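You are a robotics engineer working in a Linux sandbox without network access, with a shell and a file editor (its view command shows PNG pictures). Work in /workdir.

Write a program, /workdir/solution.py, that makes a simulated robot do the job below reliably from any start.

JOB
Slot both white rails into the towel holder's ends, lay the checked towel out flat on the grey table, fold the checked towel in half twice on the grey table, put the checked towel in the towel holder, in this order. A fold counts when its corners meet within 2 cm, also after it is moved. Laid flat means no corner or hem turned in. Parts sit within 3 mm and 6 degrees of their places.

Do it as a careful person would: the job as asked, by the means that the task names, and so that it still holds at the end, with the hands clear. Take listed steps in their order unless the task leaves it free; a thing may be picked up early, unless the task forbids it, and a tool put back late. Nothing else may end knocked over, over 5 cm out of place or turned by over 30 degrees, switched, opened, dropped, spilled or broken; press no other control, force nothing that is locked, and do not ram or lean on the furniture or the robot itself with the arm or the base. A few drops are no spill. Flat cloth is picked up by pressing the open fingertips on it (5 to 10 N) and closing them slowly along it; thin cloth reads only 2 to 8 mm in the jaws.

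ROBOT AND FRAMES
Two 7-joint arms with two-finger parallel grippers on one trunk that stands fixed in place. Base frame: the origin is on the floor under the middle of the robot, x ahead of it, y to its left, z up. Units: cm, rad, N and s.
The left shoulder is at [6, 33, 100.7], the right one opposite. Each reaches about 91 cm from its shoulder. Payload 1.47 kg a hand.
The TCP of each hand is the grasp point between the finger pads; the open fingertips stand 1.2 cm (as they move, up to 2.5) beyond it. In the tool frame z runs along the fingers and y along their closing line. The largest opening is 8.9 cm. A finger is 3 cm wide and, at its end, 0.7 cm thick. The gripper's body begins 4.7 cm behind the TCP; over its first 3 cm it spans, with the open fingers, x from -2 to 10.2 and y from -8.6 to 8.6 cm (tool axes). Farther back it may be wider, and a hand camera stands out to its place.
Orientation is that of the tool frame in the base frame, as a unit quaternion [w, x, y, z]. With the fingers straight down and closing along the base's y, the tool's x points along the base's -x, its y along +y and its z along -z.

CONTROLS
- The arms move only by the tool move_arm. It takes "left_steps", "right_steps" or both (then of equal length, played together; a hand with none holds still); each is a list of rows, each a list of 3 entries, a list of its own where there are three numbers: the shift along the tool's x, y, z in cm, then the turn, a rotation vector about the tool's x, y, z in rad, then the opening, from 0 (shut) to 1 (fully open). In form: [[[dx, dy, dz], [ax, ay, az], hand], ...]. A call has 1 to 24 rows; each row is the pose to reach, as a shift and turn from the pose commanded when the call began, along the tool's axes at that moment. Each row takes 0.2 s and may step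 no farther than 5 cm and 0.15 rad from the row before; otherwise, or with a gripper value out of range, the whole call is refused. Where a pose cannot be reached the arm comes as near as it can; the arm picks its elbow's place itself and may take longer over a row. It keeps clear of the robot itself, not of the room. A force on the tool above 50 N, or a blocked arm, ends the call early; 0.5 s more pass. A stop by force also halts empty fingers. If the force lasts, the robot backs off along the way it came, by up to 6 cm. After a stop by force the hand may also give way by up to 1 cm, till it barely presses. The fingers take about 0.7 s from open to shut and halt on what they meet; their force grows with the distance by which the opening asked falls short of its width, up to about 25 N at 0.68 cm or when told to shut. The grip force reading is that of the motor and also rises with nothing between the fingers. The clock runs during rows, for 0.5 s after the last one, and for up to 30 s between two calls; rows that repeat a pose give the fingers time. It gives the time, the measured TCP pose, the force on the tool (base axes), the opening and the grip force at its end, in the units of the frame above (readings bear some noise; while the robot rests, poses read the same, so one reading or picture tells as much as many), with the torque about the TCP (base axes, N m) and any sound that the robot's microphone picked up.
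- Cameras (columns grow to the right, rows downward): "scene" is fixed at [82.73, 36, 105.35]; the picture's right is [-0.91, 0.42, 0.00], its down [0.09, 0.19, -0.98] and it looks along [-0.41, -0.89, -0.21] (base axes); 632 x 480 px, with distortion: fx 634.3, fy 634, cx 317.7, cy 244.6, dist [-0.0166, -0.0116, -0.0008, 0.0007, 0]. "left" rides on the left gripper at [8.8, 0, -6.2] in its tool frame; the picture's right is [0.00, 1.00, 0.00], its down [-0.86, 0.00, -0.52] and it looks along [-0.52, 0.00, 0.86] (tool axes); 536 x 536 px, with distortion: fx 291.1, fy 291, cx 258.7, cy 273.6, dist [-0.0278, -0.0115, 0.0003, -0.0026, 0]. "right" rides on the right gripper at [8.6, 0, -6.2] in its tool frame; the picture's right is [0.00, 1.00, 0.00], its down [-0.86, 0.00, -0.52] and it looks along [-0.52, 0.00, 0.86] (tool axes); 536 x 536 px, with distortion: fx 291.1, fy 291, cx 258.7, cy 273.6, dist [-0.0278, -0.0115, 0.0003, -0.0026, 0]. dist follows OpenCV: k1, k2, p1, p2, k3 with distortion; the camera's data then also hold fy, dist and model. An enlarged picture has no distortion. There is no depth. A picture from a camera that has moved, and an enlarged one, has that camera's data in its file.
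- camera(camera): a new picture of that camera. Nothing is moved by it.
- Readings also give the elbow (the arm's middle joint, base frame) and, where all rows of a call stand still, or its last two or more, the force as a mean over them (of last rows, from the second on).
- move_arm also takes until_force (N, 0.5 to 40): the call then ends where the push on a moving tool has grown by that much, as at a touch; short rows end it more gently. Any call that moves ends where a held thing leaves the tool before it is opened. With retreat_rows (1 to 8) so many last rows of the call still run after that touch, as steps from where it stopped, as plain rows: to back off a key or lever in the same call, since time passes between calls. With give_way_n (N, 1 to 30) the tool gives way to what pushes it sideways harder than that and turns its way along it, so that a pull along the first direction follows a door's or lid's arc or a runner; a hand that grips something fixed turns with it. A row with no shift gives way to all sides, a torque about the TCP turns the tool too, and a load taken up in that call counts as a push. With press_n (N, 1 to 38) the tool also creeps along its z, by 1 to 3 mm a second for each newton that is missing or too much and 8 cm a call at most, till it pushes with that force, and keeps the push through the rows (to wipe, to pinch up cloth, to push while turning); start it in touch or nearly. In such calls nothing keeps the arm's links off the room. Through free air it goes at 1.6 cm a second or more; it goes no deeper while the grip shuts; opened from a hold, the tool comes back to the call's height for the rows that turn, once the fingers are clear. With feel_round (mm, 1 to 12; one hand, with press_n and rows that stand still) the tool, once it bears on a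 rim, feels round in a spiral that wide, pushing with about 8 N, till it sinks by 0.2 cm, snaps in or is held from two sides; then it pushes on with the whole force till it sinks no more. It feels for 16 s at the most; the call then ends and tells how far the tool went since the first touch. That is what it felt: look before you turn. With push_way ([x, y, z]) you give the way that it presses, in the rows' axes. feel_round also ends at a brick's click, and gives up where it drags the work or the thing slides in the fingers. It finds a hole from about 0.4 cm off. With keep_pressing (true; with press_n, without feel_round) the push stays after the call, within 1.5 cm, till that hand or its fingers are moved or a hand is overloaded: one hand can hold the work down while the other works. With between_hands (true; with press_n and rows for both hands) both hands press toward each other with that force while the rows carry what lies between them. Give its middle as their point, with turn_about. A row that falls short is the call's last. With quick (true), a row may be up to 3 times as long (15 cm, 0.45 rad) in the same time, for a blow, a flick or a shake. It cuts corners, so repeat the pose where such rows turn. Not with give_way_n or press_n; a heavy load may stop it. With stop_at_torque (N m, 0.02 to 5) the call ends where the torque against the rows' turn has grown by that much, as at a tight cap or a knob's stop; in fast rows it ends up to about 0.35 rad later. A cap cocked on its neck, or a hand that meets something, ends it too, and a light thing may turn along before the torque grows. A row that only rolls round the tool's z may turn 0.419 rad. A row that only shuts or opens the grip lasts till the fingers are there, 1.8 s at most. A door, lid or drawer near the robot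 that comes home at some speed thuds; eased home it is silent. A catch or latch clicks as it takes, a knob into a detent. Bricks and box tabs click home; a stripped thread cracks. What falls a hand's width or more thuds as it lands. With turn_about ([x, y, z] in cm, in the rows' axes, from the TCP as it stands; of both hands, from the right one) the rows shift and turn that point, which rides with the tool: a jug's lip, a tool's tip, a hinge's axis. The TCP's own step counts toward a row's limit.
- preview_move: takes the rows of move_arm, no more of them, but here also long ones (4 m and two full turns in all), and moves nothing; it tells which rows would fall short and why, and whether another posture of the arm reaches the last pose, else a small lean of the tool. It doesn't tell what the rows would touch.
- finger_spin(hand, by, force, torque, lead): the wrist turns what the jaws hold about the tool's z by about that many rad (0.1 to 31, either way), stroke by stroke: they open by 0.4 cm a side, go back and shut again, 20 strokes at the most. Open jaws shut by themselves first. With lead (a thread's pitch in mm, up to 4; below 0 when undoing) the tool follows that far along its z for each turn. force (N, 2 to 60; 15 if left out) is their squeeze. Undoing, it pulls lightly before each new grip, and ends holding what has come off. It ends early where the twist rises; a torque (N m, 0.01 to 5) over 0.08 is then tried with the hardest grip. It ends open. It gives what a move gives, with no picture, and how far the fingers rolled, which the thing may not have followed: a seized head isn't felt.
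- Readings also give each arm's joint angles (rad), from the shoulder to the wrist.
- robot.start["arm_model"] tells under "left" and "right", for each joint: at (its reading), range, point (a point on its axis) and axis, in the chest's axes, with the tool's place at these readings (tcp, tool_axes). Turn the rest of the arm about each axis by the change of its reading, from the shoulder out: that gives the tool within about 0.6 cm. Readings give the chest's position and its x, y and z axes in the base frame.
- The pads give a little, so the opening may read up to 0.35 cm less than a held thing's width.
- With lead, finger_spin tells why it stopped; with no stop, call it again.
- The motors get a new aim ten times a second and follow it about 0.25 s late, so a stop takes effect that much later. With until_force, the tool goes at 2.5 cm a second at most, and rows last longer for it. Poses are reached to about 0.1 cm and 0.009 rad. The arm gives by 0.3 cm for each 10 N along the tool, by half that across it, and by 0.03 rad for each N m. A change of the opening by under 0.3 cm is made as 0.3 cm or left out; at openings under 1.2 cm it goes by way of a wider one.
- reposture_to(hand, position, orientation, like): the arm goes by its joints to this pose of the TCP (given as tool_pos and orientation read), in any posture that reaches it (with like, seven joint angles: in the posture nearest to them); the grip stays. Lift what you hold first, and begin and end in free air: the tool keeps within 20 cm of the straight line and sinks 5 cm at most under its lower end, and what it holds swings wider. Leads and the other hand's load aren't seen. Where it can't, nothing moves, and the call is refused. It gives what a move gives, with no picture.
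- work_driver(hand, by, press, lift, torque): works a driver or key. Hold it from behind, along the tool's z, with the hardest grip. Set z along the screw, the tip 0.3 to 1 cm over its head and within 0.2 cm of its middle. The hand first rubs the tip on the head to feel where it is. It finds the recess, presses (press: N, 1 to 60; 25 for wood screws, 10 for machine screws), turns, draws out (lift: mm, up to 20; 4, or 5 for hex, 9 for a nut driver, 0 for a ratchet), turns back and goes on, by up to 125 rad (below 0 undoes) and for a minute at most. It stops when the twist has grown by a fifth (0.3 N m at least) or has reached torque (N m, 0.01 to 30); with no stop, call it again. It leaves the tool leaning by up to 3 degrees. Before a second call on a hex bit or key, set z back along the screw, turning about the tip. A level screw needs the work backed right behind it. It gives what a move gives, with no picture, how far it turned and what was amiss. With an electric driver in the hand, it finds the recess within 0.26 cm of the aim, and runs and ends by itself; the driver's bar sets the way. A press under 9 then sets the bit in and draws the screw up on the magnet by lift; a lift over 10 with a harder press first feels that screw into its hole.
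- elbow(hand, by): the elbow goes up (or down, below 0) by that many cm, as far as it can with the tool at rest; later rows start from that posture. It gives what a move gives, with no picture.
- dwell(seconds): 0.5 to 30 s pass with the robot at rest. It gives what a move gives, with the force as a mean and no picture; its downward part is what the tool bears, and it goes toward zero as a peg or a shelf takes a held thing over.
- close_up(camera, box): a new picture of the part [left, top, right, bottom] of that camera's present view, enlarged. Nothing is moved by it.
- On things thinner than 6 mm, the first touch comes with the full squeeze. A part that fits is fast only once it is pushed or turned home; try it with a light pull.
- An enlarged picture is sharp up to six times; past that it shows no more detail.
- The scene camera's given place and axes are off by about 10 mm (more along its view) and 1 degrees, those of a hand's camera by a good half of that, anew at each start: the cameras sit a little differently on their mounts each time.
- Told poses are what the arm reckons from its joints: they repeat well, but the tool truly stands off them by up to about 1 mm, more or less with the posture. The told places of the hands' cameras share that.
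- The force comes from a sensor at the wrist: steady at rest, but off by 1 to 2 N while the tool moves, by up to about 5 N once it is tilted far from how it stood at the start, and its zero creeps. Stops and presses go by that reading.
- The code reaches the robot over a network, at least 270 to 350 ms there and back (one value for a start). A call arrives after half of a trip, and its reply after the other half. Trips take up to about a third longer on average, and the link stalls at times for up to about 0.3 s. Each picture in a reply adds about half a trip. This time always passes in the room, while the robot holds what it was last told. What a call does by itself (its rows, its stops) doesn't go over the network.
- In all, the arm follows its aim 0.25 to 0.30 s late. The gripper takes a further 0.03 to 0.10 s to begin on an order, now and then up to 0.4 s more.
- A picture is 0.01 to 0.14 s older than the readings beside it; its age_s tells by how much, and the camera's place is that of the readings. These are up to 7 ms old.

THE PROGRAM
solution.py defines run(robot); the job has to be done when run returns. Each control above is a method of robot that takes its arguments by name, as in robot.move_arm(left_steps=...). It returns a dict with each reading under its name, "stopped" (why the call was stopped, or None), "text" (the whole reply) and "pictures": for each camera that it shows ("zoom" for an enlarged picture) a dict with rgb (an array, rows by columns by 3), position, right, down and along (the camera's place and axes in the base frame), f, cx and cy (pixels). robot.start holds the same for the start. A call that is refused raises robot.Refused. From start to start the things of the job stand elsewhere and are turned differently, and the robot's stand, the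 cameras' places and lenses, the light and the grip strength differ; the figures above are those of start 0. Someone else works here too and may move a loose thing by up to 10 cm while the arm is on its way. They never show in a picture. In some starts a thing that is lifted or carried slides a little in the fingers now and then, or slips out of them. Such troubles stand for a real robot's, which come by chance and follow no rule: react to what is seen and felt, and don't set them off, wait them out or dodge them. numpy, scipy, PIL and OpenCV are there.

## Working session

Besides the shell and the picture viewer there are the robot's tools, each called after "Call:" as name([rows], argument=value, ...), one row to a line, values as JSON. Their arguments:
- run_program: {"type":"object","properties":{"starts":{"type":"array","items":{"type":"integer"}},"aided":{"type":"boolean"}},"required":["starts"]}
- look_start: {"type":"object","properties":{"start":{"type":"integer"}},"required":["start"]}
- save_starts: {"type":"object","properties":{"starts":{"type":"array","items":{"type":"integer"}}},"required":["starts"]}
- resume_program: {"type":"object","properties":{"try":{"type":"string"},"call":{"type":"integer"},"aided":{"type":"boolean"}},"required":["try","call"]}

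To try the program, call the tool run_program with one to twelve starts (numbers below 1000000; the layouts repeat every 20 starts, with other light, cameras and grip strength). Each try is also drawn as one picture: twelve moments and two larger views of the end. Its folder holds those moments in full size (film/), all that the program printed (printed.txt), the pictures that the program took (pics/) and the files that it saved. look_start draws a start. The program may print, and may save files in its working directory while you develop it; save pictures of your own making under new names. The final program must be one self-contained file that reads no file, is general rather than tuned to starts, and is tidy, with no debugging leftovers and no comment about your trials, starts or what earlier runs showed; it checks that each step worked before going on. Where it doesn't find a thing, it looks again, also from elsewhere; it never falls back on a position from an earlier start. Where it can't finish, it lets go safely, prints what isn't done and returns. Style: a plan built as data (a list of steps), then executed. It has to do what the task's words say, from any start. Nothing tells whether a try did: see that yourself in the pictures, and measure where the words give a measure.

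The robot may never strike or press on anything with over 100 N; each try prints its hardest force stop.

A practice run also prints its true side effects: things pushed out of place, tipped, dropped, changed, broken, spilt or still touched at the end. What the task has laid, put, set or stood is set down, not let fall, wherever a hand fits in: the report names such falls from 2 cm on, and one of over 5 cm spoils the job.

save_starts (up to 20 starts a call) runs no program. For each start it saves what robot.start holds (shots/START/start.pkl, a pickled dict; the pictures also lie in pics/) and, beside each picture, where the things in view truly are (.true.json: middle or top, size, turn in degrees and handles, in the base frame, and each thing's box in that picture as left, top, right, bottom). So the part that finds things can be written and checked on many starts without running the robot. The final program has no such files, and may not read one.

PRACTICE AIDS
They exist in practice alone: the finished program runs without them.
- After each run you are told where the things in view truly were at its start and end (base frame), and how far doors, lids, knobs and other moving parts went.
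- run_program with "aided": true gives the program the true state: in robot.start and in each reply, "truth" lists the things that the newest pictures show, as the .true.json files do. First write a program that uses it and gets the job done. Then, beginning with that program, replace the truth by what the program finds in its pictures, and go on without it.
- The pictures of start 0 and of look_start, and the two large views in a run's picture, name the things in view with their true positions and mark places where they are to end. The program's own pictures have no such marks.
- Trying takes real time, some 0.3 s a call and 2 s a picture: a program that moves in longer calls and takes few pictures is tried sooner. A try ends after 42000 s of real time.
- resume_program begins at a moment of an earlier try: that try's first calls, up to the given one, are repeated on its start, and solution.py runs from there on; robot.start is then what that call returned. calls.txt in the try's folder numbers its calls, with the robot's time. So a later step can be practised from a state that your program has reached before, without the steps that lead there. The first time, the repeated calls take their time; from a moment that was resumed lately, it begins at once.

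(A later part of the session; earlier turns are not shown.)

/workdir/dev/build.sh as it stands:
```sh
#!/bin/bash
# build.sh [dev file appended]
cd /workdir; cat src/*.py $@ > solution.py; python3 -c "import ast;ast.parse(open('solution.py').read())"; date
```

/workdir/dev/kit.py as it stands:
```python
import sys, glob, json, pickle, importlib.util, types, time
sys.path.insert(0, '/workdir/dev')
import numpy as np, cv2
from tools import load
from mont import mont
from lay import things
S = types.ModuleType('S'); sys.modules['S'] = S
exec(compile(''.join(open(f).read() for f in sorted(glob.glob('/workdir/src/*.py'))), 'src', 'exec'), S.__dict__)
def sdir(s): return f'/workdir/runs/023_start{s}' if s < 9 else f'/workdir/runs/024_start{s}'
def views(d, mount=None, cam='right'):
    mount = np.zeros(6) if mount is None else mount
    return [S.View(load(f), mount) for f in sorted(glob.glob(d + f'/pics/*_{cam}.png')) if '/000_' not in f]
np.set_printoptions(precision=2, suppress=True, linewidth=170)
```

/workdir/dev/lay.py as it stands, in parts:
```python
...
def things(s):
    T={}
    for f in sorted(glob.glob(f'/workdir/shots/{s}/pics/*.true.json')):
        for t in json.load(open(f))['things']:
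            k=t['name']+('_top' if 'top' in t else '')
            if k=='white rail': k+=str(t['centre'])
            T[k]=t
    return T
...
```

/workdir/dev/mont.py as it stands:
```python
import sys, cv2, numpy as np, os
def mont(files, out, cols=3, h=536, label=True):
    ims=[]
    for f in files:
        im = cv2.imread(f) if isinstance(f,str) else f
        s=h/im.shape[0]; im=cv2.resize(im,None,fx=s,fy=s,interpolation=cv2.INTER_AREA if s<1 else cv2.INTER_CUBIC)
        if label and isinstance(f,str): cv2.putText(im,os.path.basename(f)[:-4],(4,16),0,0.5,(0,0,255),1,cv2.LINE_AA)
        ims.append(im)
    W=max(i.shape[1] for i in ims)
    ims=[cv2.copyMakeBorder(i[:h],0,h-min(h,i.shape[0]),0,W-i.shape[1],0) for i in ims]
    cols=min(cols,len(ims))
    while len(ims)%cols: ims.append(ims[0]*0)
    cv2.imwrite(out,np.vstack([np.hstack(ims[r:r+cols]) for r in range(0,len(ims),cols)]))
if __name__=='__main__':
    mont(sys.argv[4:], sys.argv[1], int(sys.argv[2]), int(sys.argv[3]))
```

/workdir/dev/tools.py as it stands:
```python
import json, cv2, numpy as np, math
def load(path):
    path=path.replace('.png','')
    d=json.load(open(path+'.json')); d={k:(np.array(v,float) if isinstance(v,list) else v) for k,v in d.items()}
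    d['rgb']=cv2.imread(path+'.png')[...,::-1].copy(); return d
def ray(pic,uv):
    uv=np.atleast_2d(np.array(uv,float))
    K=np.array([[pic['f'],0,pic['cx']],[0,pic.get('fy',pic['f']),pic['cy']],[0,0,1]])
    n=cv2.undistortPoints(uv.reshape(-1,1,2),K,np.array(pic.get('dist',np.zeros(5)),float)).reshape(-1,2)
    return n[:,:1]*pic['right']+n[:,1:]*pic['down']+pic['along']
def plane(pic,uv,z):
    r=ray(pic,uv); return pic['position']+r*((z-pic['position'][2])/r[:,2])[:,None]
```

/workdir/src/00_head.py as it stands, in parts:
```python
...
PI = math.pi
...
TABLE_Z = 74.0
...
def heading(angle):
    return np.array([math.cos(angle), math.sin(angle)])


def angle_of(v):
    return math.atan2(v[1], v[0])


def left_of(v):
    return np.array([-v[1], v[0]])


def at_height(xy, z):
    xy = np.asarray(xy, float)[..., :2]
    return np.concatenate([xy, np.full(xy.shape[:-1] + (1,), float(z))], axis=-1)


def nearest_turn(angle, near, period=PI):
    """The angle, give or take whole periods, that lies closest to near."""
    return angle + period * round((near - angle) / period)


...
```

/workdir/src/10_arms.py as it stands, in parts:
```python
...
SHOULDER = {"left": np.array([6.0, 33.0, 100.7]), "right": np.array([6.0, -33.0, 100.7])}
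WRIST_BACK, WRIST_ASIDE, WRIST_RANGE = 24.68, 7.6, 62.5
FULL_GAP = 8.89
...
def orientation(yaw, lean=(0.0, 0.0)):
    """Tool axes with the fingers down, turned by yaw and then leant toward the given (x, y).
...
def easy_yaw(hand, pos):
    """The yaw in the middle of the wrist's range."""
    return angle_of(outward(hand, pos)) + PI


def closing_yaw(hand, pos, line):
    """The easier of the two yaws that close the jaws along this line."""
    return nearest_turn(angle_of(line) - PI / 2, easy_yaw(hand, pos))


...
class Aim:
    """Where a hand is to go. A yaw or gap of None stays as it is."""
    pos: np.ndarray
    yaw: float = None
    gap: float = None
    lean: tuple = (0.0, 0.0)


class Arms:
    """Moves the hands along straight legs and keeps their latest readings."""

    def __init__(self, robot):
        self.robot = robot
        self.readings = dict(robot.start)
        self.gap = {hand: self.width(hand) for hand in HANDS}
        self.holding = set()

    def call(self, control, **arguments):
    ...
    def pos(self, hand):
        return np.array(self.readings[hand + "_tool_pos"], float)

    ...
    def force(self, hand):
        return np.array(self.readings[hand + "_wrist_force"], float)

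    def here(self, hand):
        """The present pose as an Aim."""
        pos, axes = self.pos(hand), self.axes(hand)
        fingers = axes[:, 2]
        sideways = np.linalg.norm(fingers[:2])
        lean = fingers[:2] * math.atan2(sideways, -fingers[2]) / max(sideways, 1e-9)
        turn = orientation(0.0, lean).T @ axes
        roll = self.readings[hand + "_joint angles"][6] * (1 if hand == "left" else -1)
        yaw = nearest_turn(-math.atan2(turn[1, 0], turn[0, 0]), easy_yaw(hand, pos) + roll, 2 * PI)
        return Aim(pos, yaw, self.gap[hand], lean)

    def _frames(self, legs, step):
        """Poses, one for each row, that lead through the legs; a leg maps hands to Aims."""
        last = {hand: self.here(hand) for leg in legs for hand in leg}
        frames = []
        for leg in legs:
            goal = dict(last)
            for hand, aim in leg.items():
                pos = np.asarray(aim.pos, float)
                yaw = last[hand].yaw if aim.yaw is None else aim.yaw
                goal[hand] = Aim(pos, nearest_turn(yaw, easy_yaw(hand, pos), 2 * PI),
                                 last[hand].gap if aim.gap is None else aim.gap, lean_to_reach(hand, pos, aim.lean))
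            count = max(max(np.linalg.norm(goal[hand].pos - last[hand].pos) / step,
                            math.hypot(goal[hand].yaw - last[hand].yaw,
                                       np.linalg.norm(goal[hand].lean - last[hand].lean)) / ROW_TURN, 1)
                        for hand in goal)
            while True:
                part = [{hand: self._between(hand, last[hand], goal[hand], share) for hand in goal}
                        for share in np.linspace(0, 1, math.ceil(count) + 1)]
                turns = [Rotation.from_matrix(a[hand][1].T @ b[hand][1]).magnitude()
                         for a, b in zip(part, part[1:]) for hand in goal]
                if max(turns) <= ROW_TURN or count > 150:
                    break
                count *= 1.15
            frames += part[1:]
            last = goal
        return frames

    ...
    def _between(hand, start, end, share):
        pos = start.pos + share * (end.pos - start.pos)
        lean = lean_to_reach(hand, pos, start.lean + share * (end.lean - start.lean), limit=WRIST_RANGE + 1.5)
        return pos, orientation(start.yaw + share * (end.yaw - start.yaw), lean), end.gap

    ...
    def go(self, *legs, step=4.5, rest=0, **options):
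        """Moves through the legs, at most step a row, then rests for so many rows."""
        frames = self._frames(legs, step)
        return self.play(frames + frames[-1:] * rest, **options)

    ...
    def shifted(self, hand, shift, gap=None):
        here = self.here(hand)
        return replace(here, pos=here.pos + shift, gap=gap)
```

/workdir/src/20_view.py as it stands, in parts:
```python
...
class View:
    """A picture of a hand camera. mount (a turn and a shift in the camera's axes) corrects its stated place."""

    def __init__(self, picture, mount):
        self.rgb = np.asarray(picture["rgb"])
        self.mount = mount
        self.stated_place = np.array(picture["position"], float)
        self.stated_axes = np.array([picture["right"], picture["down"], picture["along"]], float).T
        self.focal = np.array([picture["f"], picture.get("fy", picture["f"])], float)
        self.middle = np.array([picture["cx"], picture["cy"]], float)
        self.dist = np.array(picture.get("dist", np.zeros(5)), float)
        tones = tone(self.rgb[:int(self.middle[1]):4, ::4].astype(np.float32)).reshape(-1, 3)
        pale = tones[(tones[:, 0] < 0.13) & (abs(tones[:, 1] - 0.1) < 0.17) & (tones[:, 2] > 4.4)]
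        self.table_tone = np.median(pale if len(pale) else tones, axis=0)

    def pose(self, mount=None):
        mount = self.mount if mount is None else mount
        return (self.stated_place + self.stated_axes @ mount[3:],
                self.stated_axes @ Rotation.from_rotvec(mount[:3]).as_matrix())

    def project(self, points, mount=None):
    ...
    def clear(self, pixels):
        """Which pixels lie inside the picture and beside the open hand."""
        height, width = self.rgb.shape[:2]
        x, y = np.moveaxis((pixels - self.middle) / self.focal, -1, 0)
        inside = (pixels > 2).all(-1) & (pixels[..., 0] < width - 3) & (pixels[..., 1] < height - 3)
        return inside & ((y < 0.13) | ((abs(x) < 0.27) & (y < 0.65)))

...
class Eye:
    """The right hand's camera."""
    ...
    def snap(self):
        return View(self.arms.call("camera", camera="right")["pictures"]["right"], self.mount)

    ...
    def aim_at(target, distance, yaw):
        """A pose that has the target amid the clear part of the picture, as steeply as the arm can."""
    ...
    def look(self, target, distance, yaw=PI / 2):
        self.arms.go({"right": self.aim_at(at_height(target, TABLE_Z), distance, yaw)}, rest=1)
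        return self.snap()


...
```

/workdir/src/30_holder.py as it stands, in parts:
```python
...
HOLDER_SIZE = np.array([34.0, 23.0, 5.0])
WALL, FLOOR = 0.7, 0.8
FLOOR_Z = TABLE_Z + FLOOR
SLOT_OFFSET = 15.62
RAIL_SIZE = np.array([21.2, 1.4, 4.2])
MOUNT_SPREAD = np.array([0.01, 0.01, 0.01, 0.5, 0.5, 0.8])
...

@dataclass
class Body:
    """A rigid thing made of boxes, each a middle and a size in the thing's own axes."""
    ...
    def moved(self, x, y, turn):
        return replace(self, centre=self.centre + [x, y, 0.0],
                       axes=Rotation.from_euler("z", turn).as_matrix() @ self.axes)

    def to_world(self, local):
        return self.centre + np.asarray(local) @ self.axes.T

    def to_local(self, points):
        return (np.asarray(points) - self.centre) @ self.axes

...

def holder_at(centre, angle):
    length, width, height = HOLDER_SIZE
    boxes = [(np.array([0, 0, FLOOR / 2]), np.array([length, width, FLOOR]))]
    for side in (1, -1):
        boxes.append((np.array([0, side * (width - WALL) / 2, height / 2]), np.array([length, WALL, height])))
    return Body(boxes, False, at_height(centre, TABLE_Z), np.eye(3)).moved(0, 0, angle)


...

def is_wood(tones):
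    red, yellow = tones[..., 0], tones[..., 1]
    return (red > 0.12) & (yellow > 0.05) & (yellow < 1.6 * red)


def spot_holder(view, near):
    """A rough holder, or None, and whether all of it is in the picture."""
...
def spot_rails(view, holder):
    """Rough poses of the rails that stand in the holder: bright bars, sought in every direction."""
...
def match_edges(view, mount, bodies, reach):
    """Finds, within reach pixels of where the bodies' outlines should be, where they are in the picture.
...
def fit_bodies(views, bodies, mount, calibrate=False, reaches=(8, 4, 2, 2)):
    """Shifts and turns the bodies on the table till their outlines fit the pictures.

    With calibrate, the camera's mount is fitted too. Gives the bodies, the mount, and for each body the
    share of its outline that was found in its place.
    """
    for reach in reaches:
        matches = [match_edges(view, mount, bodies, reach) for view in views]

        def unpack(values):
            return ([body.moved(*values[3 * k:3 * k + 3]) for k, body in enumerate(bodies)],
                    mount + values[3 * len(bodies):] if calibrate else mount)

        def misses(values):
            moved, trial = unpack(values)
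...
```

```bash
cd /workdir/dev; for s in 0 2 4 6; do python3 -c "
import json; d=json.load(open('/workdir/runs/023_start$s/pics/006_right.json')); print({k:v for k,v in d.items() if k not in ('position','right','down','along')})"; done
cat > t4.py <<'E'
from kit import *
from scipy import optimize
for s in [0,1,2,3,4,5,6,7,9,10,11,13,15,17,18]:
    V = views(sdir(s))[:4]
    h, whole = S.spot_holder(V[0], [48, -45]); h2, _ = S.spot_holder(V[2], h.centre)
    rails = S.spot_rails(V[2], h2)
    B, m, sh = S.fit_bodies(V, [h2] + rails, np.zeros(6), True, (20, 12, 6, 3, 2))
    M = [S.match_edges(v, m, B, 2) for v in V]
    f0, c0, d0 = V[0].focal.copy(), V[0].middle.copy(), V[0].dist.copy()
    def res(x, use):
        out = []
        x = x * use
        for v, mm in zip(V, M):
            v.focal = f0 * (1 + x[15]); v.dist = d0 + [x[16], 0, 0, 0, 0]; v.middle = c0 + x[17:19]
            for k, (b, (loc, px, n, c)) in enumerate(zip(B, mm)):
                if k == 0:
                    loc = loc + np.sign(loc) * [x[19], x[20], 0] + (loc[:, 2:] > 4.9) * [0, 0, x[21]] + (abs(loc[:, 2:] - .8) < .01) * [0, 0, x[22]]
                out.append(np.sum((v.project(b.moved(*x[3*k:3*k+3]).to_world(loc), m + x[9:15]) - px) * n, 1) - x[23 + (k > 0)])
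        return np.concatenate(out + [0.05 * x / sc])
    sc = np.array([1, 1, .1] * 3 + [.02] * 3 + [1] * 3 + [.02, .03, 3, 3] + [.3] * 4 + [1, 1])
    for name, use in (('base', np.r_[np.ones(15), np.zeros(10)]), ('lens', np.r_[np.ones(17), np.zeros(6), 1, 1]), ('shape', np.r_[np.ones(15), np.zeros(4), np.ones(6)]), ('all', np.r_[np.ones(17), 0, 0, np.ones(6)])):
        r = optimize.least_squares(res, np.zeros(25), args=(use,), x_scale=sc, loss='soft_l1', f_scale=.25)
        x = r.x; h = B[0].moved(*x[:3])
        print(s, name.ljust(5), round(r.cost), 'f%% %.2f k1 %.3f' % (100 * x[15], x[16]), x[19:], 'rails', *[h.to_local(B[k].moved(*x[3*k:3*k+3]).centre)[:2] for k in (1, 2)], 'holder', x[:2], np.degrees(x[2]).round(2))
E
python3 t4.py
```

```text
{'f': 291.1, 'cx': 258.7, 'cy': 273.6, 'fy': 291.0, 'dist': [-0.0278, -0.0115, 0.0003, -0.0026, 0], 'model': 'radial', 'age_s': 0.026}
{'f': 291.1, 'cx': 258.7, 'cy': 273.6, 'fy': 291.0, 'dist': [-0.0278, -0.0115, 0.0003, -0.0026, 0], 'model': 'radial', 'age_s': 0.023}
{'f': 291.1, 'cx': 258.7, 'cy': 273.6, 'fy': 291.0, 'dist': [-0.0278, -0.0115, 0.0003, -0.0026, 0], 'model': 'radial', 'age_s': 0.026}
0 base  119 f% 0.00 k1 0.000 [0. 0. 0. 0. 0. 0.] rails [ 0.07 -3.58] [0.07 3.63] holder [ 0.   -0.01] 0.33
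0 lens  106 f% -0.69 k1 -0.005 [-0.    0.    0.    0.   -0.73 -0.09] rails [ 0.06 -3.58] [0.06 3.65] holder [ 0.01 -0.01] 0.28
0 shape 96 f% -9.37 k1 -0.030 [-0.31 -0.2   0.22  0.26 -1.41 -0.15] rails [ 0.06 -3.58] [0.05 3.63] holder [ 0.02 -0.01] 0.23
0 all   95 f% 0.03 k1 -0.001 [-0.3  -0.19  0.23  0.26 -1.33 -0.14] rails [ 0.06 -3.58] [0.06 3.63] holder [ 0.01 -0.01] 0.17
1 base  126 f% 0.00 k1 0.000 [0. 0. 0. 0. 0. 0.] rails [ 0.11 -3.58] [0.11 3.61] holder [0. 0.] -0.04
1 lens  102 f% -0.55 k1 -0.001 [-0.   -0.   -0.    0.   -0.73 -0.19] rails [ 0.1  -3.59] [0.12 3.63] holder [-0.01 -0.  ] -0.07
1 shape 95 f% 17.90 k1 -0.239 [-0.06  0.03 -0.1  -0.01 -0.61 -0.23] rails [ 0.1  -3.57] [0.11 3.62] holder [-0.   -0.01] 0.05
1 all   94 f% -0.31 k1 0.000 [-0.07  0.02 -0.12 -0.01 -0.75 -0.23] rails [ 0.11 -3.57] [0.11 3.62] holder [-0.01 -0.01] 0.01
2 base  78 f% 0.00 k1 0.000 [0. 0. 0. 0. 0. 0.] rails [ 0.01 -3.7 ] [0.03 3.52] holder [-0.02  0.01] 0.13
2 lens  73 f% 0.11 k1 -0.002 [ 0.    0.    0.   -0.   -0.4   0.01] rails [ 0.02 -3.69] [0.03 3.54] holder [-0. -0.] 0.2
2 shape 69 f% -22.83 k1 -0.028 [-0.17 -0.14  0.18  0.24 -0.93  0.02] rails [ 0.02 -3.69] [0.03 3.54] holder [-0.01 -0.  ] 0.23
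2 all   69 f% -0.07 k1 -0.000 [-0.16 -0.13  0.17  0.23 -0.94  0.02] rails [ 0.02 -3.69] [0.03 3.54] holder [-0.01 -0.  ] 0.23
3 base  75 f% 0.00 k1 0.000 [0. 0. 0. 0. 0. 0.] rails [0.01 3.71] [ 0.01 -3.5 ] holder [-0.   -0.01] 0.25
3 lens  66 f% -0.54 k1 -0.001 [-0.   -0.    0.    0.   -0.49 -0.12] rails [0.01 3.72] [ 0.02 -3.5 ] holder [-0.01 -0.01] 0.36
3 shape 60 f% 18.20 k1 0.037 [-0.3  -0.21  0.34  0.37 -1.24 -0.11] rails [0.01 3.72] [ 0.01 -3.5 ] holder [-0.01 -0.01] 0.1
3 all   60 f% 0.08 k1 -0.000 [-0.31 -0.22  0.36  0.38 -1.23 -0.11] rails [0.01 3.72] [ 0.01 -3.5 ] holder [-0.01 -0.01] 0.08
4 base  119 f% 0.00 k1 0.000 [0. 0. 0. 0. 0. 0.] rails [ 0.06 -3.57] [0.07 3.64] holder [ 0.01 -0.01] -0.72
4 lens  100 f% -0.70 k1 -0.001 [-0.   -0.   -0.    0.   -0.83 -0.1 ] rails [ 0.07 -3.58] [0.08 3.66] holder [ 0.   -0.01] -0.86
4 shape 96 f% -2.82 k1 0.010 [-0.26 -0.17  0.3   0.35 -1.29 -0.1 ] rails [ 0.05 -3.57] [0.06 3.66] holder [ 0.01 -0.01] -0.48
4 all   96 f% -0.11 k1 0.000 [-0.26 -0.17  0.27  0.33 -1.32 -0.1 ] rails [ 0.05 -3.57] [0.06 3.66] holder [ 0.01 -0.01] -0.56
5 base  95 f% 0.00 k1 0.000 [0. 0. 0. 0. 0. 0.] rails [ 0.06 -3.57] [0.05 3.62] holder [-0. -0.] 0.63
5 lens  69 f% -1.15 k1 -0.003 [-0.   -0.    0.    0.   -1.02 -0.15] rails [ 0.06 -3.57] [0.06 3.65] holder [ 0.   -0.01] 1.06
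5 shape 65 f% -3.02 k1 0.049 [-0.14 -0.04  0.12  0.15 -0.85 -0.16] rails [ 0.05 -3.56] [0.05 3.65] holder [ 0.   -0.01] 0.81
5 all   64 f% -0.29 k1 -0.002 [-0.07 -0.01  0.1   0.09 -0.74 -0.16] rails [ 0.05 -3.56] [0.05 3.65] holder [ 0.   -0.01] 0.85
6 base  78 f% 0.00 k1 0.000 [0. 0. 0. 0. 0. 0.] rails [ 0.01 -3.69] [0.02 3.55] holder [-0.01  0.  ] -0.05
6 lens  67 f% -0.76 k1 -0.004 [-0.    0.    0.    0.   -0.96  0.07] rails [ 0.   -3.71] [0.02 3.55] holder [-0.02  0.  ] 0.09
6 shape 60 f% 6.22 k1 -0.079 [-0.33 -0.23  0.34  0.37 -1.52  0.05] rails [ 0.01 -3.69] [0.02 3.56] holder [-0.01 -0.  ] 1.14
6 all   59 f% 0.07 k1 -0.003 [-0.32 -0.23  0.39  0.39 -1.46  0.04] rails [ 0.01 -3.69] [0.02 3.55] holder [-0.01  0.  ] 1.55
7 base  107 f% 0.00 k1 0.000 [0. 0. 0. 0. 0. 0.] rails [-0.01  3.63] [-0.01 -3.58] holder [-0.  0.] -0.04
7 lens  93 f% 0.03 k1 -0.000 [-0.    0.    0.   -0.   -0.28 -0.22] rails [-0.01  3.63] [-0.01 -3.59] holder [0. 0.] -0.1
7 shape 91 f% -1.83 k1 -0.539 [-0.06 -0.03 -0.04  0.02 -0.53 -0.25] rails [-0.01  3.63] [-0.01 -3.58] holder [0. 0.] -0.14
7 all   90 f% -0.38 k1 0.001 [-0.06 -0.03 -0.09  0.01 -0.74 -0.25] rails [-0.01  3.63] [-0.01 -3.58] holder [-0. -0.] -0.1
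9 base  82 f% 0.00 k1 0.000 [0. 0. 0. 0. 0. 0.] rails [0.03 3.49] [ 0.05 -3.7 ] holder [-0.01 -0.  ] 0.06
9 lens  66 f% 0.04 k1 -0.002 [-0.    0.    0.   -0.   -0.49 -0.17] rails [0.04 3.5 ] [ 0.07 -3.72] holder [-0.02 -0.01] 0.29
9 shape 64 f% 8.42 k1 0.014 [-0.19 -0.13  0.22  0.3  -1.   -0.15] rails [0.03 3.51] [ 0.06 -3.72] holder [-0.01 -0.01] 0.32
9 all   64 f% 0.11 k1 -0.000 [-0.19 -0.13  0.22  0.3  -0.97 -0.15] rails [0.04 3.51] [ 0.06 -3.72] holder [-0.01 -0.01] 0.35
10 base  86 f% 0.00 k1 0.000 [0. 0. 0. 0. 0. 0.] rails [-0.   -3.57] [-0.    3.62] holder [ 0.01 -0.  ] 0.15
10 lens  69 f% -0.69 k1 -0.004 [ 0.   -0.    0.   -0.   -0.51 -0.19] rails [-0.01 -3.56] [-0.01  3.64] holder [ 0.   -0.01] 0.22
10 shape 72 f% 1.64 k1 0.152 [-0.14 -0.08  0.1   0.15 -0.72 -0.19] rails [ 0.   -3.56] [0.   3.63] holder [ 0.   -0.01] 0.16
10 all   67 f% -0.78 k1 -0.003 [-0.14 -0.1   0.11  0.16 -1.02 -0.2 ] rails [-0.01 -3.56] [-0.    3.64] holder [ 0.   -0.01] 0.2
11 base  101 f% 0.00 k1 0.000 [0. 0. 0. 0. 0. 0.] rails [ 0.07 -3.59] [0.07 3.61] holder [-0. -0.] -0.06
11 lens  74 f% -0.53 k1 -0.003 [-0.    0.    0.   -0.   -0.78 -0.17] rails [ 0.07 -3.59] [0.07 3.64] holder [-0.01 -0.  ] 0.11
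11 shape 72 f% 3.52 k1 -0.130 [-0.04 -0.02 -0.09 -0.1  -0.79 -0.24] rails [ 0.07 -3.58] [0.07 3.63] holder [ 0.   -0.01] 0.05
11 all   70 f% -0.64 k1 -0.002 [-0.06 -0.04 -0.09 -0.09 -1.09 -0.24] rails [ 0.06 -3.58] [0.07 3.63] holder [-0.   -0.01] 0.08
13 base  64 f% 0.00 k1 0.000 [0. 0. 0. 0. 0. 0.] rails [ 0.01 -3.73] [0.01 3.49] holder [-0.04  0.01] -0.01
13 lens  61 f% 0.39 k1 0.004 [ 0.   -0.    0.   -0.    0.04 -0.01] rails [ 0.01 -3.73] [0.01 3.49] holder [-0.03  0.01] 0.01
13 shape 57 f% 6.95 k1 -0.005 [-0.04 -0.07  0.07  0.08 -0.3  -0.02] rails [ 0.01 -3.73] [0.01 3.5 ] holder [-0.03  0.01] 0.03
13 all   55 f% -0.50 k1 0.001 [-0.09 -0.11  0.1   0.14 -0.61 -0.01] rails [ 0.   -3.73] [0.01 3.5 ] holder [-0.03  0.01] 0.03
15 base  110 f% 0.00 k1 0.000 [0. 0. 0. 0. 0. 0.] rails [ 0.06 -3.6 ] [0.05 3.6 ] holder [-0.  0.] -0.2
15 lens  86 f% -0.64 k1 -0.004 [ 0.   -0.    0.   -0.   -0.75 -0.2 ] rails [ 0.05 -3.61] [0.06 3.61] holder [-0.  0.] -0.11
15 shape 86 f% 1.99 k1 -0.002 [ 0.05  0.06 -0.21 -0.19 -0.53 -0.24] rails [ 0.05 -3.6 ] [0.05 3.6 ] holder [0. 0.] -0.17
15 all   83 f% -0.80 k1 -0.003 [ 0.04  0.04 -0.22 -0.19 -0.88 -0.24] rails [ 0.05 -3.6 ] [0.05 3.6 ] holder [-0.  0.] -0.1
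17 base  126 f% 0.00 k1 0.000 [0. 0. 0. 0. 0. 0.] rails [ 0.01 -3.58] [0.02 3.64] holder [ 0. -0.] 0.22
17 lens  109 f% -0.50 k1 -0.002 [-0.   -0.    0.    0.   -0.75 -0.15] rails [ 0.  -3.6] [0.03 3.66] holder [ 0.01 -0.  ] 0.16
17 shape 108 f% -8.54 k1 0.147 [-0.13 -0.08  0.05  0.09 -0.98 -0.19] rails [ 0.   -3.59] [0.02 3.65] holder [ 0. -0.] 0.18
17 all   108 f% -0.53 k1 -0.001 [-0.06 -0.04 -0.05 -0.01 -1.02 -0.18] rails [ 0.   -3.59] [0.02 3.65] holder [ 0. -0.] 0.24
18 base  87 f% 0.00 k1 0.000 [0. 0. 0. 0. 0. 0.] rails [ 0.07 -3.66] [0.07 3.55] holder [-0.01  0.01] -0.04
18 lens  83 f% -0.52 k1 -0.002 [ 0.    0.    0.   -0.   -0.55  0.07] rails [ 0.07 -3.67] [0.07 3.56] holder [-0.01  0.01] -0.06
18 shape 81 f% -18.67 k1 0.035 [-0.2  -0.14  0.12  0.17 -1.11  0.03] rails [ 0.07 -3.66] [0.07 3.55] holder [-0.    0.01] -0.08
18 all   78 f% -0.91 k1 -0.002 [-0.12 -0.09 -0.03  0.05 -1.25  0.03] rails [ 0.07 -3.66] [0.07 3.55] holder [-0.01  0.01] 0.04Traceback (most recent call last):
  File "<string>", line 2, in <module>
    import json; d=json.load(open('/workdir/runs/023_start2/pics/006_right.json')); print({k:v for k,v in d.items() if k not in ('position','right','down','along')})
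                             ~~~~^^^^^^^^^^^^^^^^^^^^^^^^^^^^^^^^^^^^^^^^^^^^^^^^
FileNotFoundError: [Errno 2] No such file or directory: '/workdir/runs/023_start2/pics/006_right.json'
```

```bash
cd /workdir; ls shots/4 shots/4/pics start0/pics; cat shots/4/pics/000_right.true.json | head -c 2500; echo; cat runs/023_start4/printed.txt | head -30
```

```text
shots/4:
pics
start.pkl

shots/4/pics:
000_left.json
000_left.png
000_left.true.json
000_right.json
000_right.png
000_right.true.json
000_scene.json
000_scene.png
000_scene.true.json

start0/pics:
000_left.json
000_left.png
000_right.json
000_right.png
000_scene.json
000_scene.png
{"time_s": 0.0, "things": [{"name": "towel holder", "centre": [43.1, -46.6, 76.5], "size": [23.0, 34.0, 5.0], "yaw": 74.0, "tilt": 0, "foot_top_z": [74.0, 79.0], "box": [128, -25, 421, 343]}, {"name": "white rail", "centre": [42.1, -50.1, 76.9], "size": [21.2, 1.4, 4.2], "yaw": 164.0, "tilt": 0, "foot_top_z": [74.8, 79.0], "box": [190, 88, 242, 284]}, {"name": "white rail", "centre": [44.1, -43.1, 76.9], "size": [21.2, 1.4, 4.2], "yaw": 164.0, "tilt": 0, "foot_top_z": [74.8, 79.0], "box": [247, 111, 316, 297]}, {"name": "checked towel", "centre": [46.0, -5.1, 76.3], "corners": [[42.2, 2.9, 74.5], [35.1, -11.4, 74.3], [56.9, -8.4, 78.8], [59.2, 3.3, 74.1]], "top_z": 80.1, "own_corners": [[36.2, -6.8, 74.1], [42.9, -14.6, 74.9], [59.2, 3.3, 74.1], [40.2, -8.6, 78.7]], "lies_open": 0.18, "box": [503, 125, 568, 311]}, {"name": "grey table", "top": [58.5, -18.0, 74.0], "size": [139.0, 78.0], "yaw": 90.0}, {"name": "towel holder", "top": [43.1, -46.6, 74.8], "size": [21.0, 29.0], "yaw": 74.0}, {"name": "teal t-shirt", "centre": [60.6, -76.8, 77.6], "corners": [[51.0, -84.3, 74.8], [63.3, -85.8, 75.7], [72.2, -71.5, 75.0], [55.2, -70.7, 80.2]],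 "top_z": 84.8, "own_corners": [[62.0, -85.0, 74.6], [60.2, -78.1, 74.5], [71.0, -72.1, 74.5], [53.2, -82.5, 74.5]], "lies_open": 0.19, "neck": [63.1, -69.0, 75.0], "box": [-27, 262, 93, 375]}]}
robot ['stopped', 't', 'left_tool_pos', 'left_orientation', 'left_wrist_force', 'left_torque', 'left_gripper_width', 'left_finger_force', 'left_joint angles', 'left_elbow', 'right_tool_pos', 'right_orientation', 'right_wrist_force', 'right_torque', 'right_gripper_width', 'right_finger_force', 'right_joint angles', 'right_elbow', 'chest position', 'chest axes']
-1.5 Aim(pos=array([ 44.92, -40.08,  97.58]), yaw=1.293056689505513, gap=8.89, lean=array([-0.07343652, -0.25899125])) [5.81, -25.01, 129.4]
0.07 Aim(pos=array([ 36.69, -44.77, 105.75]), yaw=2.860082300168783, gap=8.89, lean=array([ 0.26167257, -0.06949722])) [-7.99, -24.9, 125.7]
1.64 Aim(pos=array([ 41.15, -53.09,  93.71]), yaw=4.4390849908349885, gap=8.89, lean=array([0.07488615, 0.25310135])) [6.5, -35.52, 130.39]
Aim(pos=array([ 44.25,  -4.33, 121.01]), yaw=1.5665258706514096, gap=8.89, lean=array([ 0.08032735, -0.21418005])) [18.1, -27.61, 127.41] 23.7
```

View /workdir/start0/pics/000_scene.png

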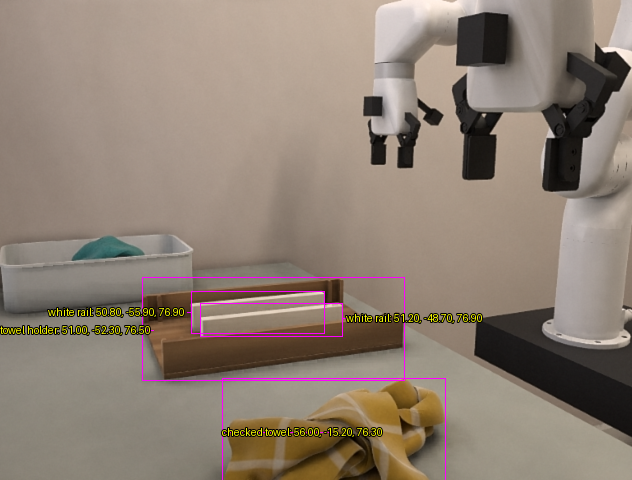

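```bash
cd /workdir/dev; cat > t5.py <<'E'
from kit import *
acc = {}
xs = np.arange(13.5, 17.8, .02); ys = np.arange(9.3, 12.2, .02)
for s in [0,1,2,3,4,5,6,7,9,10,11,13,15,17,18]:
    V = views(sdir(s))[:4]
    h, whole = S.spot_holder(V[0], [48, -45]); h2, _ = S.spot_holder(V[2], h.centre)
    B, m, sh = S.fit_bodies(V, [h2] + S.spot_rails(V[2], h2), np.zeros(6), True, (20, 12, 6, 3, 2))
    for k, v in enumerate(V[1:4]):
        for sx in (1, -1):
            for sy in (1, -1):
                P = np.stack(np.broadcast_arrays(sx * xs[None], sy * ys[:, None], 5.0), -1)
                px = v.project(B[0].to_world(P), m).astype(np.float32)
                if not v.clear(px).all(): continue
                c = B[0].to_local(v.pose(m)[0]); 
                im = cv2.remap(v.rgb[..., ::-1].astype(np.float32), px[..., 0], px[..., 1], cv2.INTER_CUBIC)
                acc.setdefault(k, []).append(im)
ims = []
for k in acc:
    im = np.mean(acc[k], 0); im = cv2.resize(np.uint8(np.clip(im * 1.3, 0, 255)), None, fx=3, fy=3)
    for x in np.arange(14, 17.6, .5): cv2.line(im, (int((x - xs[0]) / .02 * 3), 0), (int((x - xs[0]) / .02 * 3), 20), (0, 0, 255))
    for y in np.arange(9.5, 12.1, .5): cv2.line(im, (0, int((y - ys[0]) / .02 * 3)), (20, int((y - ys[0]) / .02 * 3)), (0, 0, 255))
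    ims.append(im)
    row = np.mean(acc[k], 0)[(ys > 10.3) & (ys < 10.6)].mean(0)[:, 2]; g = np.gradient(row)
    print(k, [(xs[i].round(2), g[i].round(1)) for i in range(2, len(xs) - 2) if abs(g[i]) > .5 and abs(g[i]) >= max(abs(g[i-2:i+3]))])
    col = np.mean(acc[k], 0)[:, (xs > 15.4) & (xs < 16.2)].mean(1)[:, 2]; g = np.gradient(col)
    print(k, [(ys[i].round(2), g[i].round(1)) for i in range(2, len(ys) - 2) if abs(g[i]) > .5 and abs(g[i]) >= max(abs(g[i-2:i+3]))])
cv2.imwrite('/workdir/tmp/m.png', np.hstack(ims))
E
python3 t5.py
```

```text
0 [(np.float64(13.56), np.float32(-0.5)), (np.float64(14.26), np.float32(6.0)), (np.float64(14.68), np.float32(-6.7)), (np.float64(16.46), np.float32(6.4)), (np.float64(16.74), np.float32(-0.6)), (np.float64(16.9), np.float32(1.8))]
0 [(np.float64(9.4), np.float32(-2.6)), (np.float64(10.28), np.float32(1.1)), (np.float64(10.36), np.float32(1.1)), (np.float64(10.68), np.float32(8.4)), (np.float64(11.34), np.float32(-1.5)), (np.float64(11.48), np.float32(1.5))]
1 [(np.float64(14.26), np.float32(5.2)), (np.float64(14.7), np.float32(-6.1)), (np.float64(16.44), np.float32(6.1)), (np.float64(16.72), np.float32(-0.7)), (np.float64(16.88), np.float32(1.9))]
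1 [(np.float64(9.42), np.float32(-2.4)), (np.float64(9.52), np.float32(-2.4)), (np.float64(10.28), np.float32(0.8)), (np.float64(10.72), np.float32(6.4)), (np.float64(11.3), np.float32(-0.8)), (np.float64(11.5), np.float32(1.3))]
2 [(np.float64(14.02), np.float32(1.2)), (np.float64(14.26), np.float32(6.8)), (np.float64(14.7), np.float32(-7.6)), (np.float64(16.48), np.float32(7.1)), (np.float64(16.72), np.float32(-0.5)), (np.float64(16.9), np.float32(1.8)), (np.float64(17.56), np.float32(-1.3))]
2 [(np.float64(9.4), np.float32(-3.3)), (np.float64(9.68), np.float32(-1.5)), (np.float64(10.34), np.float32(0.8)), (np.float64(10.4), np.float32(0.8)), (np.float64(10.74), np.float32(9.7)), (np.float64(11.38), np.float32(-0.9)), (np.float64(11.5), np.float32(2.1)), (np.float64(11.62), np.float32(-0.5))]
```

View /workdir/tmp/m.png

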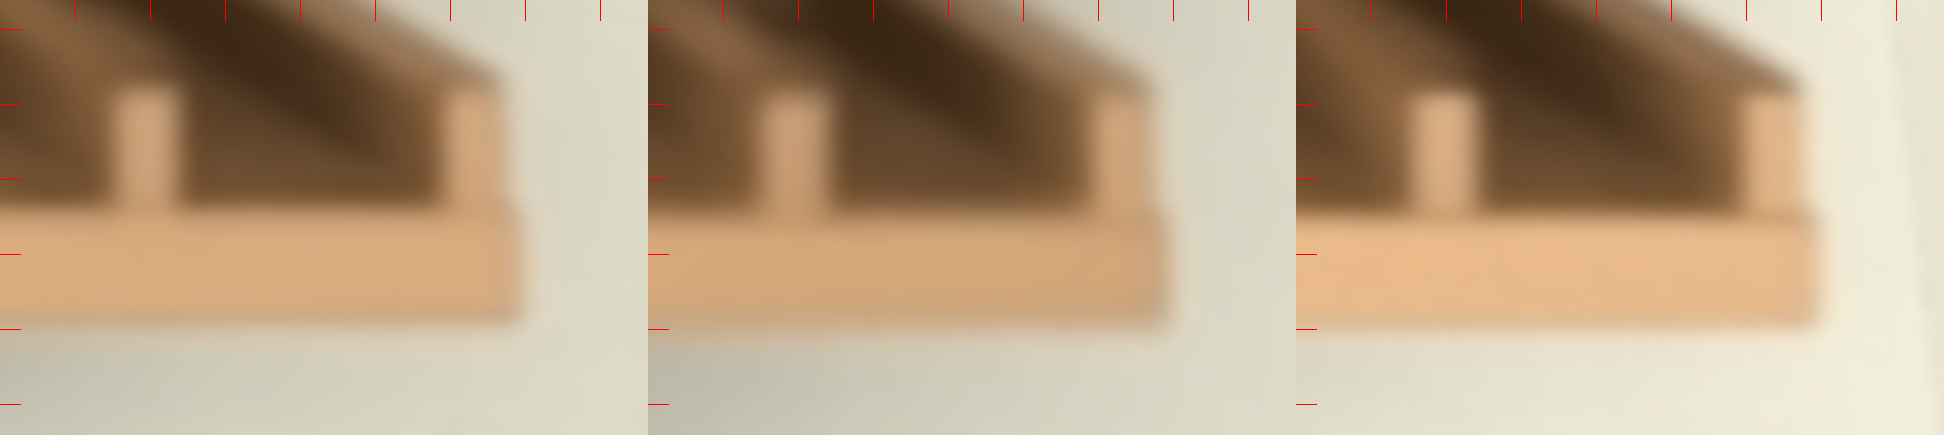

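```bash
cd /workdir/dev; python3 - <<'E'
from kit import *
for s in range(20):
    T = things(s); H = T['towel holder']; c = np.array(H['centre'][:2]); u = S.heading(np.radians(H['yaw'] + 90))
    print(s, c, H['yaw'], [round(np.linalg.norm(c + k * 15.6 * u - [6, -33]), 1) for k in (1, -1)], [(k, t['centre'][:2], t['size'], t['yaw']) for k, t in T.items() if 'tub' in k or 'bin' in k or 'basket' in k], list(T)[5:])
E
```

```text
0 [ 51.  -52.3] -93.0 [np.float64(63.8), np.float64(34.7)] [('laundry tub', [60.1, 22.3], [20.0, 32.0, 8.5], -87.0)] ['laundry tub']
1 [ 42.1 -55.4] 78.0 [np.float64(28.3), np.float64(57.4)] [('laundry tub', [48.2, 17.4], [20.0, 32.0, 8.5], -79.0)] ['towel holder_top', 'laundry tub']
2 [ 44.4 -49.7] 161.0 [np.float64(45.8), np.float64(43.5)] [('laundry tub', [73.4, 18.7], [20.0, 32.0, 8.5], -100.0)] ['towel holder_top', 'laundry tub']
3 [ 49.5 -47.7] 12.0 [np.float64(40.3), np.float64(55.5)] [('laundry tub', [49.3, 24.9], [20.0, 32.0, 8.5], -104.0)] ['towel holder_top', 'laundry tub']
4 [ 43.1 -46.6] 74.0 [np.float64(24.0), np.float64(55.1)] [] ['towel holder_top', 'teal t-shirt']
5 [ 48.4 -42.4] 83.0 [np.float64(27.9), np.float64(59.0)] [] ['towel holder_top']
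6 [ 47.6 -45.7] 161.0 [np.float64(45.7), np.float64(46.7)] [] ['towel holder_top']
7 [ 59.2 -48.1] -143.0 [np.float64(68.4), np.float64(43.9)] [] ['towel holder_top']
8 [ 55.4 -29.6] -128.0 [np.float64(62.0), np.float64(39.3)] [] ['towel holder_top']
9 [ 41.6 -49. ] -24.0 [np.float64(42.0), np.float64(42.1)] [('laundry tub', [59.1, 25.7], [20.0, 32.0, 8.5], -87.0)] ['towel holder_top', 'laundry tub']
10 [ 56.8 -55.3] -102.0 [np.float64(70.8), np.float64(40.3)] [] ['towel holder_top']
11 [ 55.1 -57.5] 88.0 [np.float64(41.2), np.float64(69.4)] [] ['towel holder_top']
12 [ 48.4 -33.4] 101.0 [np.float64(27.3), np.float64(57.8)] [] ['towel holder_top']
13 [ 47.  -60.3] 171.0 [np.float64(57.5), np.float64(45.0)] [('laundry tub', [54.3, 8.7], [20.0, 32.0, 8.5], -79.0)] ['laundry tub']
14 [ 48.7 -38.6] -19.0 [np.float64(48.6), np.float64(42.8)] [] ['towel holder_top']
15 [ 56.2 -51.6] -74.0 [np.float64(66.7), np.float64(42.0)] [('laundry tub', [68.4, 27.6], [20.0, 32.0, 8.5], -117.0)] ['towel holder_top', 'laundry tub']
16 [ 44.7 -53.3] 93.0 [np.float64(31.3), np.float64(57.7)] [] ['towel holder_top']
17 [ 52.  -41.1] 90.0 [np.float64(31.5), np.float64(62.1)] [('laundry tub', [52.3, 28.8], [20.0, 32.0, 8.5], -66.0)] ['towel holder_top', 'laundry tub']
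18 [ 50.9 -49.9] 121.0 [np.float64(40.2), np.float64(58.9)] [] ['towel holder_top']
19 [ 47.1 -39.7] -130.0 [np.float64(55.6), np.float64(29.3)] [('laundry tub', [66.5, -77.6], [20.0, 32.0, 8.5], -90.0)] ['towel holder_top', 'teal t-shirt', 'laundry tub']
```

```bash
cd /workdir; python3 - <<'E'
p='src/10_arms.py'; s=open(p).read()
s=s.replace("24.68, 7.6, 62.5","24.68, 7.6, 63.8").replace("limit=WRIST_RANGE + 1.5","limit=WRIST_RANGE + 0.7")
s=s.replace('''    lean: tuple = (0.0, 0.0)

''','''    lean: tuple = (0.0, 0.0)

    @classmethod
    def of(cls, pos, axes):
        fingers = axes[:, 2]
        sideways = np.linalg.norm(fingers[:2])
        lean = fingers[:2] * math.atan2(sideways, -fingers[2]) / max(sideways, 1e-9)
        turn = orientation(0.0, lean).T @ axes
        return cls(pos, -math.atan2(turn[1, 0], turn[0, 0]), None, lean)

''',1)
a=s.index('        pos, axes = self.pos(hand), self.axes(hand)\n        fingers'); b=s.index('    def _frames')
s=s[:a]+'''        aim = Aim.of(self.pos(hand), self.axes(hand))
        roll = self.readings[hand + "_joint angles"][6] * (1 if hand == "left" else -1)
        return replace(aim, yaw=nearest_turn(aim.yaw, easy_yaw(hand, aim.pos) + roll, 2 * PI), gap=self.gap[hand])

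'''+s[b:]
open(p,'w').write(s)

p='src/20_view.py'; s=open(p).read()
s=s.replace("def __init__(self, picture, mount):\n","def __init__(self, picture, mount, hand_open=True):\n        self.hand_open = hand_open\n")
s=s.replace("Which pixels lie inside the picture and beside the open hand.","Which pixels lie inside the picture and beside the hand.")
s=s.replace("((abs(x) < 0.27) & (y < 0.65))","((abs(x) < 0.27) & (y < 0.65) & self.hand_open)")
s=s.replace('''        return View(self.arms.call("camera", camera="right")["pictures"]["right"], self.mount)''','''        picture = self.arms.call("camera", camera="right")["pictures"]["right"]
        return View(picture, self.mount, self.arms.width("right") > 8)''')
open(p,'w').write(s)

p='src/30_holder.py'; s=open(p).read()
s=s.replace('''WALL, FLOOR = 0.7, 0.8
FLOOR_Z = TABLE_Z + FLOOR
SLOT_OFFSET = 15.62''','''BOARD = 0.8
FLOOR_Z, RIM_Z = TABLE_Z + BOARD, TABLE_Z + HOLDER_SIZE[2]
SLOT_OFFSET, SLOT_WIDTH, RIB = 15.6, 1.8, 0.4''')
a=s.index('@dataclass\nclass Body'); b=s.index('    def to_world')
s=s[:a]+'''ON_TABLE = np.array([1.0, 1.0, 0.0, 0.0, 0.0, 0.1])
IN_JAWS = np.array([1.0, 0.1, 0.5, 0.0, 0.05, 0.02])


@dataclass
class Body:
    """A rigid thing made of boxes, each a middle and a size in the thing's own axes.

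    play tells how freely it may be shifted along and turned about those axes to fit a picture.
    """
    boxes: list
    white: bool
    centre: np.ndarray
    axes: np.ndarray
    play: tuple = tuple(ON_TABLE)

    @property
    def angle(self):
        return angle_of(self.axes[:, 0])

    def moved(self, change):
        return replace(self, centre=self.to_world(change[:3]),
                       axes=self.axes @ Rotation.from_rotvec(change[3:]).as_matrix())

'''+s[b:]
a=s.index('def holder_at'); b=s.index('def is_wood')
s=s[:a]+'''def level_axes(angle):
    return Rotation.from_euler("z", angle).as_matrix()


def holder_at(centre, angle):
    length, width, height = HOLDER_SIZE
    boxes = [([0, 0, BOARD / 2], [length, width, BOARD])]
    for side in (1, -1):
        boxes.append(([0, side * (width - BOARD) / 2, height / 2], [length, BOARD, height]))
        for end in (1, -1):
            boxes.append(([end * (SLOT_OFFSET + (SLOT_WIDTH + RIB) / 2), side * (width - 3 * BOARD) / 2, height / 2],
                          [RIB, BOARD, height]))
    return Body(list(np.array(boxes, float)), False, at_height(centre, TABLE_Z), level_axes(angle))


def rail_at(centre, angle, ground=FLOOR_Z):
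    return Body([(np.zeros(3), RAIL_SIZE)], True, at_height(centre, ground + RAIL_SIZE[2] / 2), level_axes(angle))


def rail_in_slot(holder, end):
    return rail_at(holder.to_world([end * SLOT_OFFSET, 0, 0]), holder.angle + PI / 2)


'''+s[b:]
a=s.index('    for reach in reaches:')
s=s[:a]+'''    scale = np.concatenate([body.play for body in bodies] + [MOUNT_SPREAD * calibrate])
    free = scale > 0
    for reach in reaches:
        matches = [match_edges(view, mount, bodies, reach) for view in views]

        def unpack(values):
            changes = np.zeros(len(scale))
            changes[free] = values * scale[free]
            return [body.moved(change) for body, change in zip(bodies, changes.reshape(-1, 6))], mount + changes[-6:]

        def misses(values):
            moved, trial = unpack(values)
            return [np.concatenate([np.sum((view.project(body.to_world(found[k][0]), trial) - found[k][1]) *
                                           found[k][2], 1) for view, found in zip(views, matches)])
                    for k, body in enumerate(moved)]

        def cost(values):
            miss = np.concatenate(misses(values))
            return np.concatenate([miss / (1 + (8 * miss / reach)**2)**0.25, 0.2 * reach * values,
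                                   math.sqrt(2 * reach) * unpack(values)[1] / MOUNT_SPREAD])

        values = optimize.least_squares(cost, np.zeros(free.sum()), max_nfev=20).x
        shares = [np.sum(abs(miss) < 1.0) / max(12, sum(found[k][3] for found in matches))
                  for k, miss in enumerate(misses(values))]
        bodies, mount = unpack(values)
    return bodies, mount, shares


'''
open(p,'w').write(s)
E
cat > dev/r1.py <<'E'
LOG = open('log.txt', 'w')
np.set_printoptions(precision=3, suppress=True, linewidth=200)
def log(*a): print(*a, file=LOG, flush=True)
def run(robot):
    arms = Arms(robot); eye = Eye(arms)
    arms.go({'left': Aim([28, 38, 108], PI, FULL_GAP), 'right': eye.aim_at([50, -48, 74], 55, PI / 2)}, rest=1)
    holder, whole = spot_holder(eye.snap(), [50, -48])
    c = holder.centre[:2]; e = easy_yaw('right', c)
    views = [eye.look(c + off * left_of(heading(yaw)), d, yaw) for yaw, d, off in ((e - PI / 2, 33, 0), (e, 40, 9), (e, 40, -9), (e + PI / 2, 33, 0))]
    holder, whole = spot_holder(views[3], c)
    rails = spot_rails(views[3], holder)
    B, eye.mount, sh = fit_bodies(views, [holder] + rails, eye.mount, True, (20, 12, 6, 3, 2, 2))
    log('cal', eye.mount, sh, B[0].centre, math.degrees(B[0].angle))
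    holder, rails = B[0], B[1:]
    slotted = []
    for end in (1, -1):
        rail = rails[0]
        yaw = closing_yaw('right', rail.centre, rail.axes[:, 1])
        arms.go({'right': Aim(at_height(rail.centre, 90), yaw, FULL_GAP)}, rest=1)
        B, _, sh = fit_bodies([eye.snap()], [holder] + rails, eye.mount)
        log('near', sh, [b.centre - a.centre for a, b in zip([holder] + rails, B)], [math.degrees(b.angle - a.angle) for a, b in zip([holder] + rails, B)])
        holder, rail, rails = B[0], B[1], B[2:]
        yaw = closing_yaw('right', rail.centre, rail.axes[:, 1])
        arms.go({'right': Aim(at_height(rail.centre, 83, ), yaw, 4.5)})
        ok = arms.go({'right': Aim(at_height(rail.centre, 78.0), yaw, 4.5)}, until_force=8)
        arms.go({'right': arms.shifted('right', 0, 0)})
        log('grip', ok, arms.width('right'), arms.force('right'), arms.pos('right') - rail.centre)
        arms.holding.add('right')
        place, axes = arms.axes('right').T @ (rail.centre - arms.pos('right')), arms.axes('right').T @ rail.axes
        place[1] = 0
        def tool_for(goal, lift):
            goal_axes = goal.axes @ axes.T
            return Aim.of(goal.centre + [0, 0, lift] - goal_axes @ place, goal_axes)
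        def goal_of(holder, inset=0):
            goal = rail_at(holder.to_world([end * (SLOT_OFFSET - inset), 0, 0]), holder.angle + PI / 2)
            turn = nearest_turn(tool_for(goal, 0).yaw, easy_yaw('right', goal.centre)) - tool_for(goal, 0).yaw
            return goal.moved([0, 0, 0, 0, 0, turn])
        arms.go({'right': arms.shifted('right', np.array([0, 0, 4.9]))}, {'right': tool_for(goal_of(holder, 2.5), 4.9)}, step=3, rest=2)
        held = replace(rail, centre=arms.pos('right') + arms.axes('right') @ place, axes=arms.axes('right') @ axes, play=IN_JAWS)
        B, _, sh = fit_bodies([eye.snap()], [holder, held], eye.mount, reaches=(20, 10, 5, 2, 2))
        log('held', sh, holder.to_local(B[0].centre), math.degrees(B[0].angle - holder.angle), held.to_local(B[1].centre), np.degrees(Rotation.from_matrix(held.axes.T @ B[1].axes).as_rotvec()))
        holder = B[0]
        place, axes = arms.axes('right').T @ (B[1].centre - arms.pos('right')), arms.axes('right').T @ B[1].axes
        for k in range(2):
            aim = tool_for(goal_of(holder), 4.7)
            arms.go({'right': aim}, rest=2)
            log('  err', arms.pos('right') - aim.pos, math.degrees(nearest_turn(arms.here('right').yaw - aim.yaw, 0)), arms.here('right').lean - aim.lean)
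        eye.snap()
        ok = arms.go({'right': tool_for(goal_of(holder), -0.5)}, step=0.4, until_force=5)
        log('down', ok, arms.pos('right') - tool_for(goal_of(holder), 0).pos, arms.force('right'), arms.readings['right_torque'], arms.readings['text'][:200].replace('\n', '|'))
        eye.snap()
        arms.holding.clear()
        arms.go({'right': arms.shifted('right', 0, 4)}, {'right': arms.shifted('right', np.array([0, 0, 10]), 4)})
        v = eye.look(holder.centre, 36, easy_yaw('right', holder.centre))
        slotted.append(rail_in_slot(holder, end))
        B, _, sh = fit_bodies([v], [holder] + rails + slotted, eye.mount)
        log('after', sh, holder.to_local(B[0].centre), [B[0].to_local(b.centre) for b in B[1:]], arms.readings['t'])
        holder, rails = B[0], B[1:1 + len(rails)]
E
bash dev/build.sh dev/r1.py
```

```text
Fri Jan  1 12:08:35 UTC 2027
```

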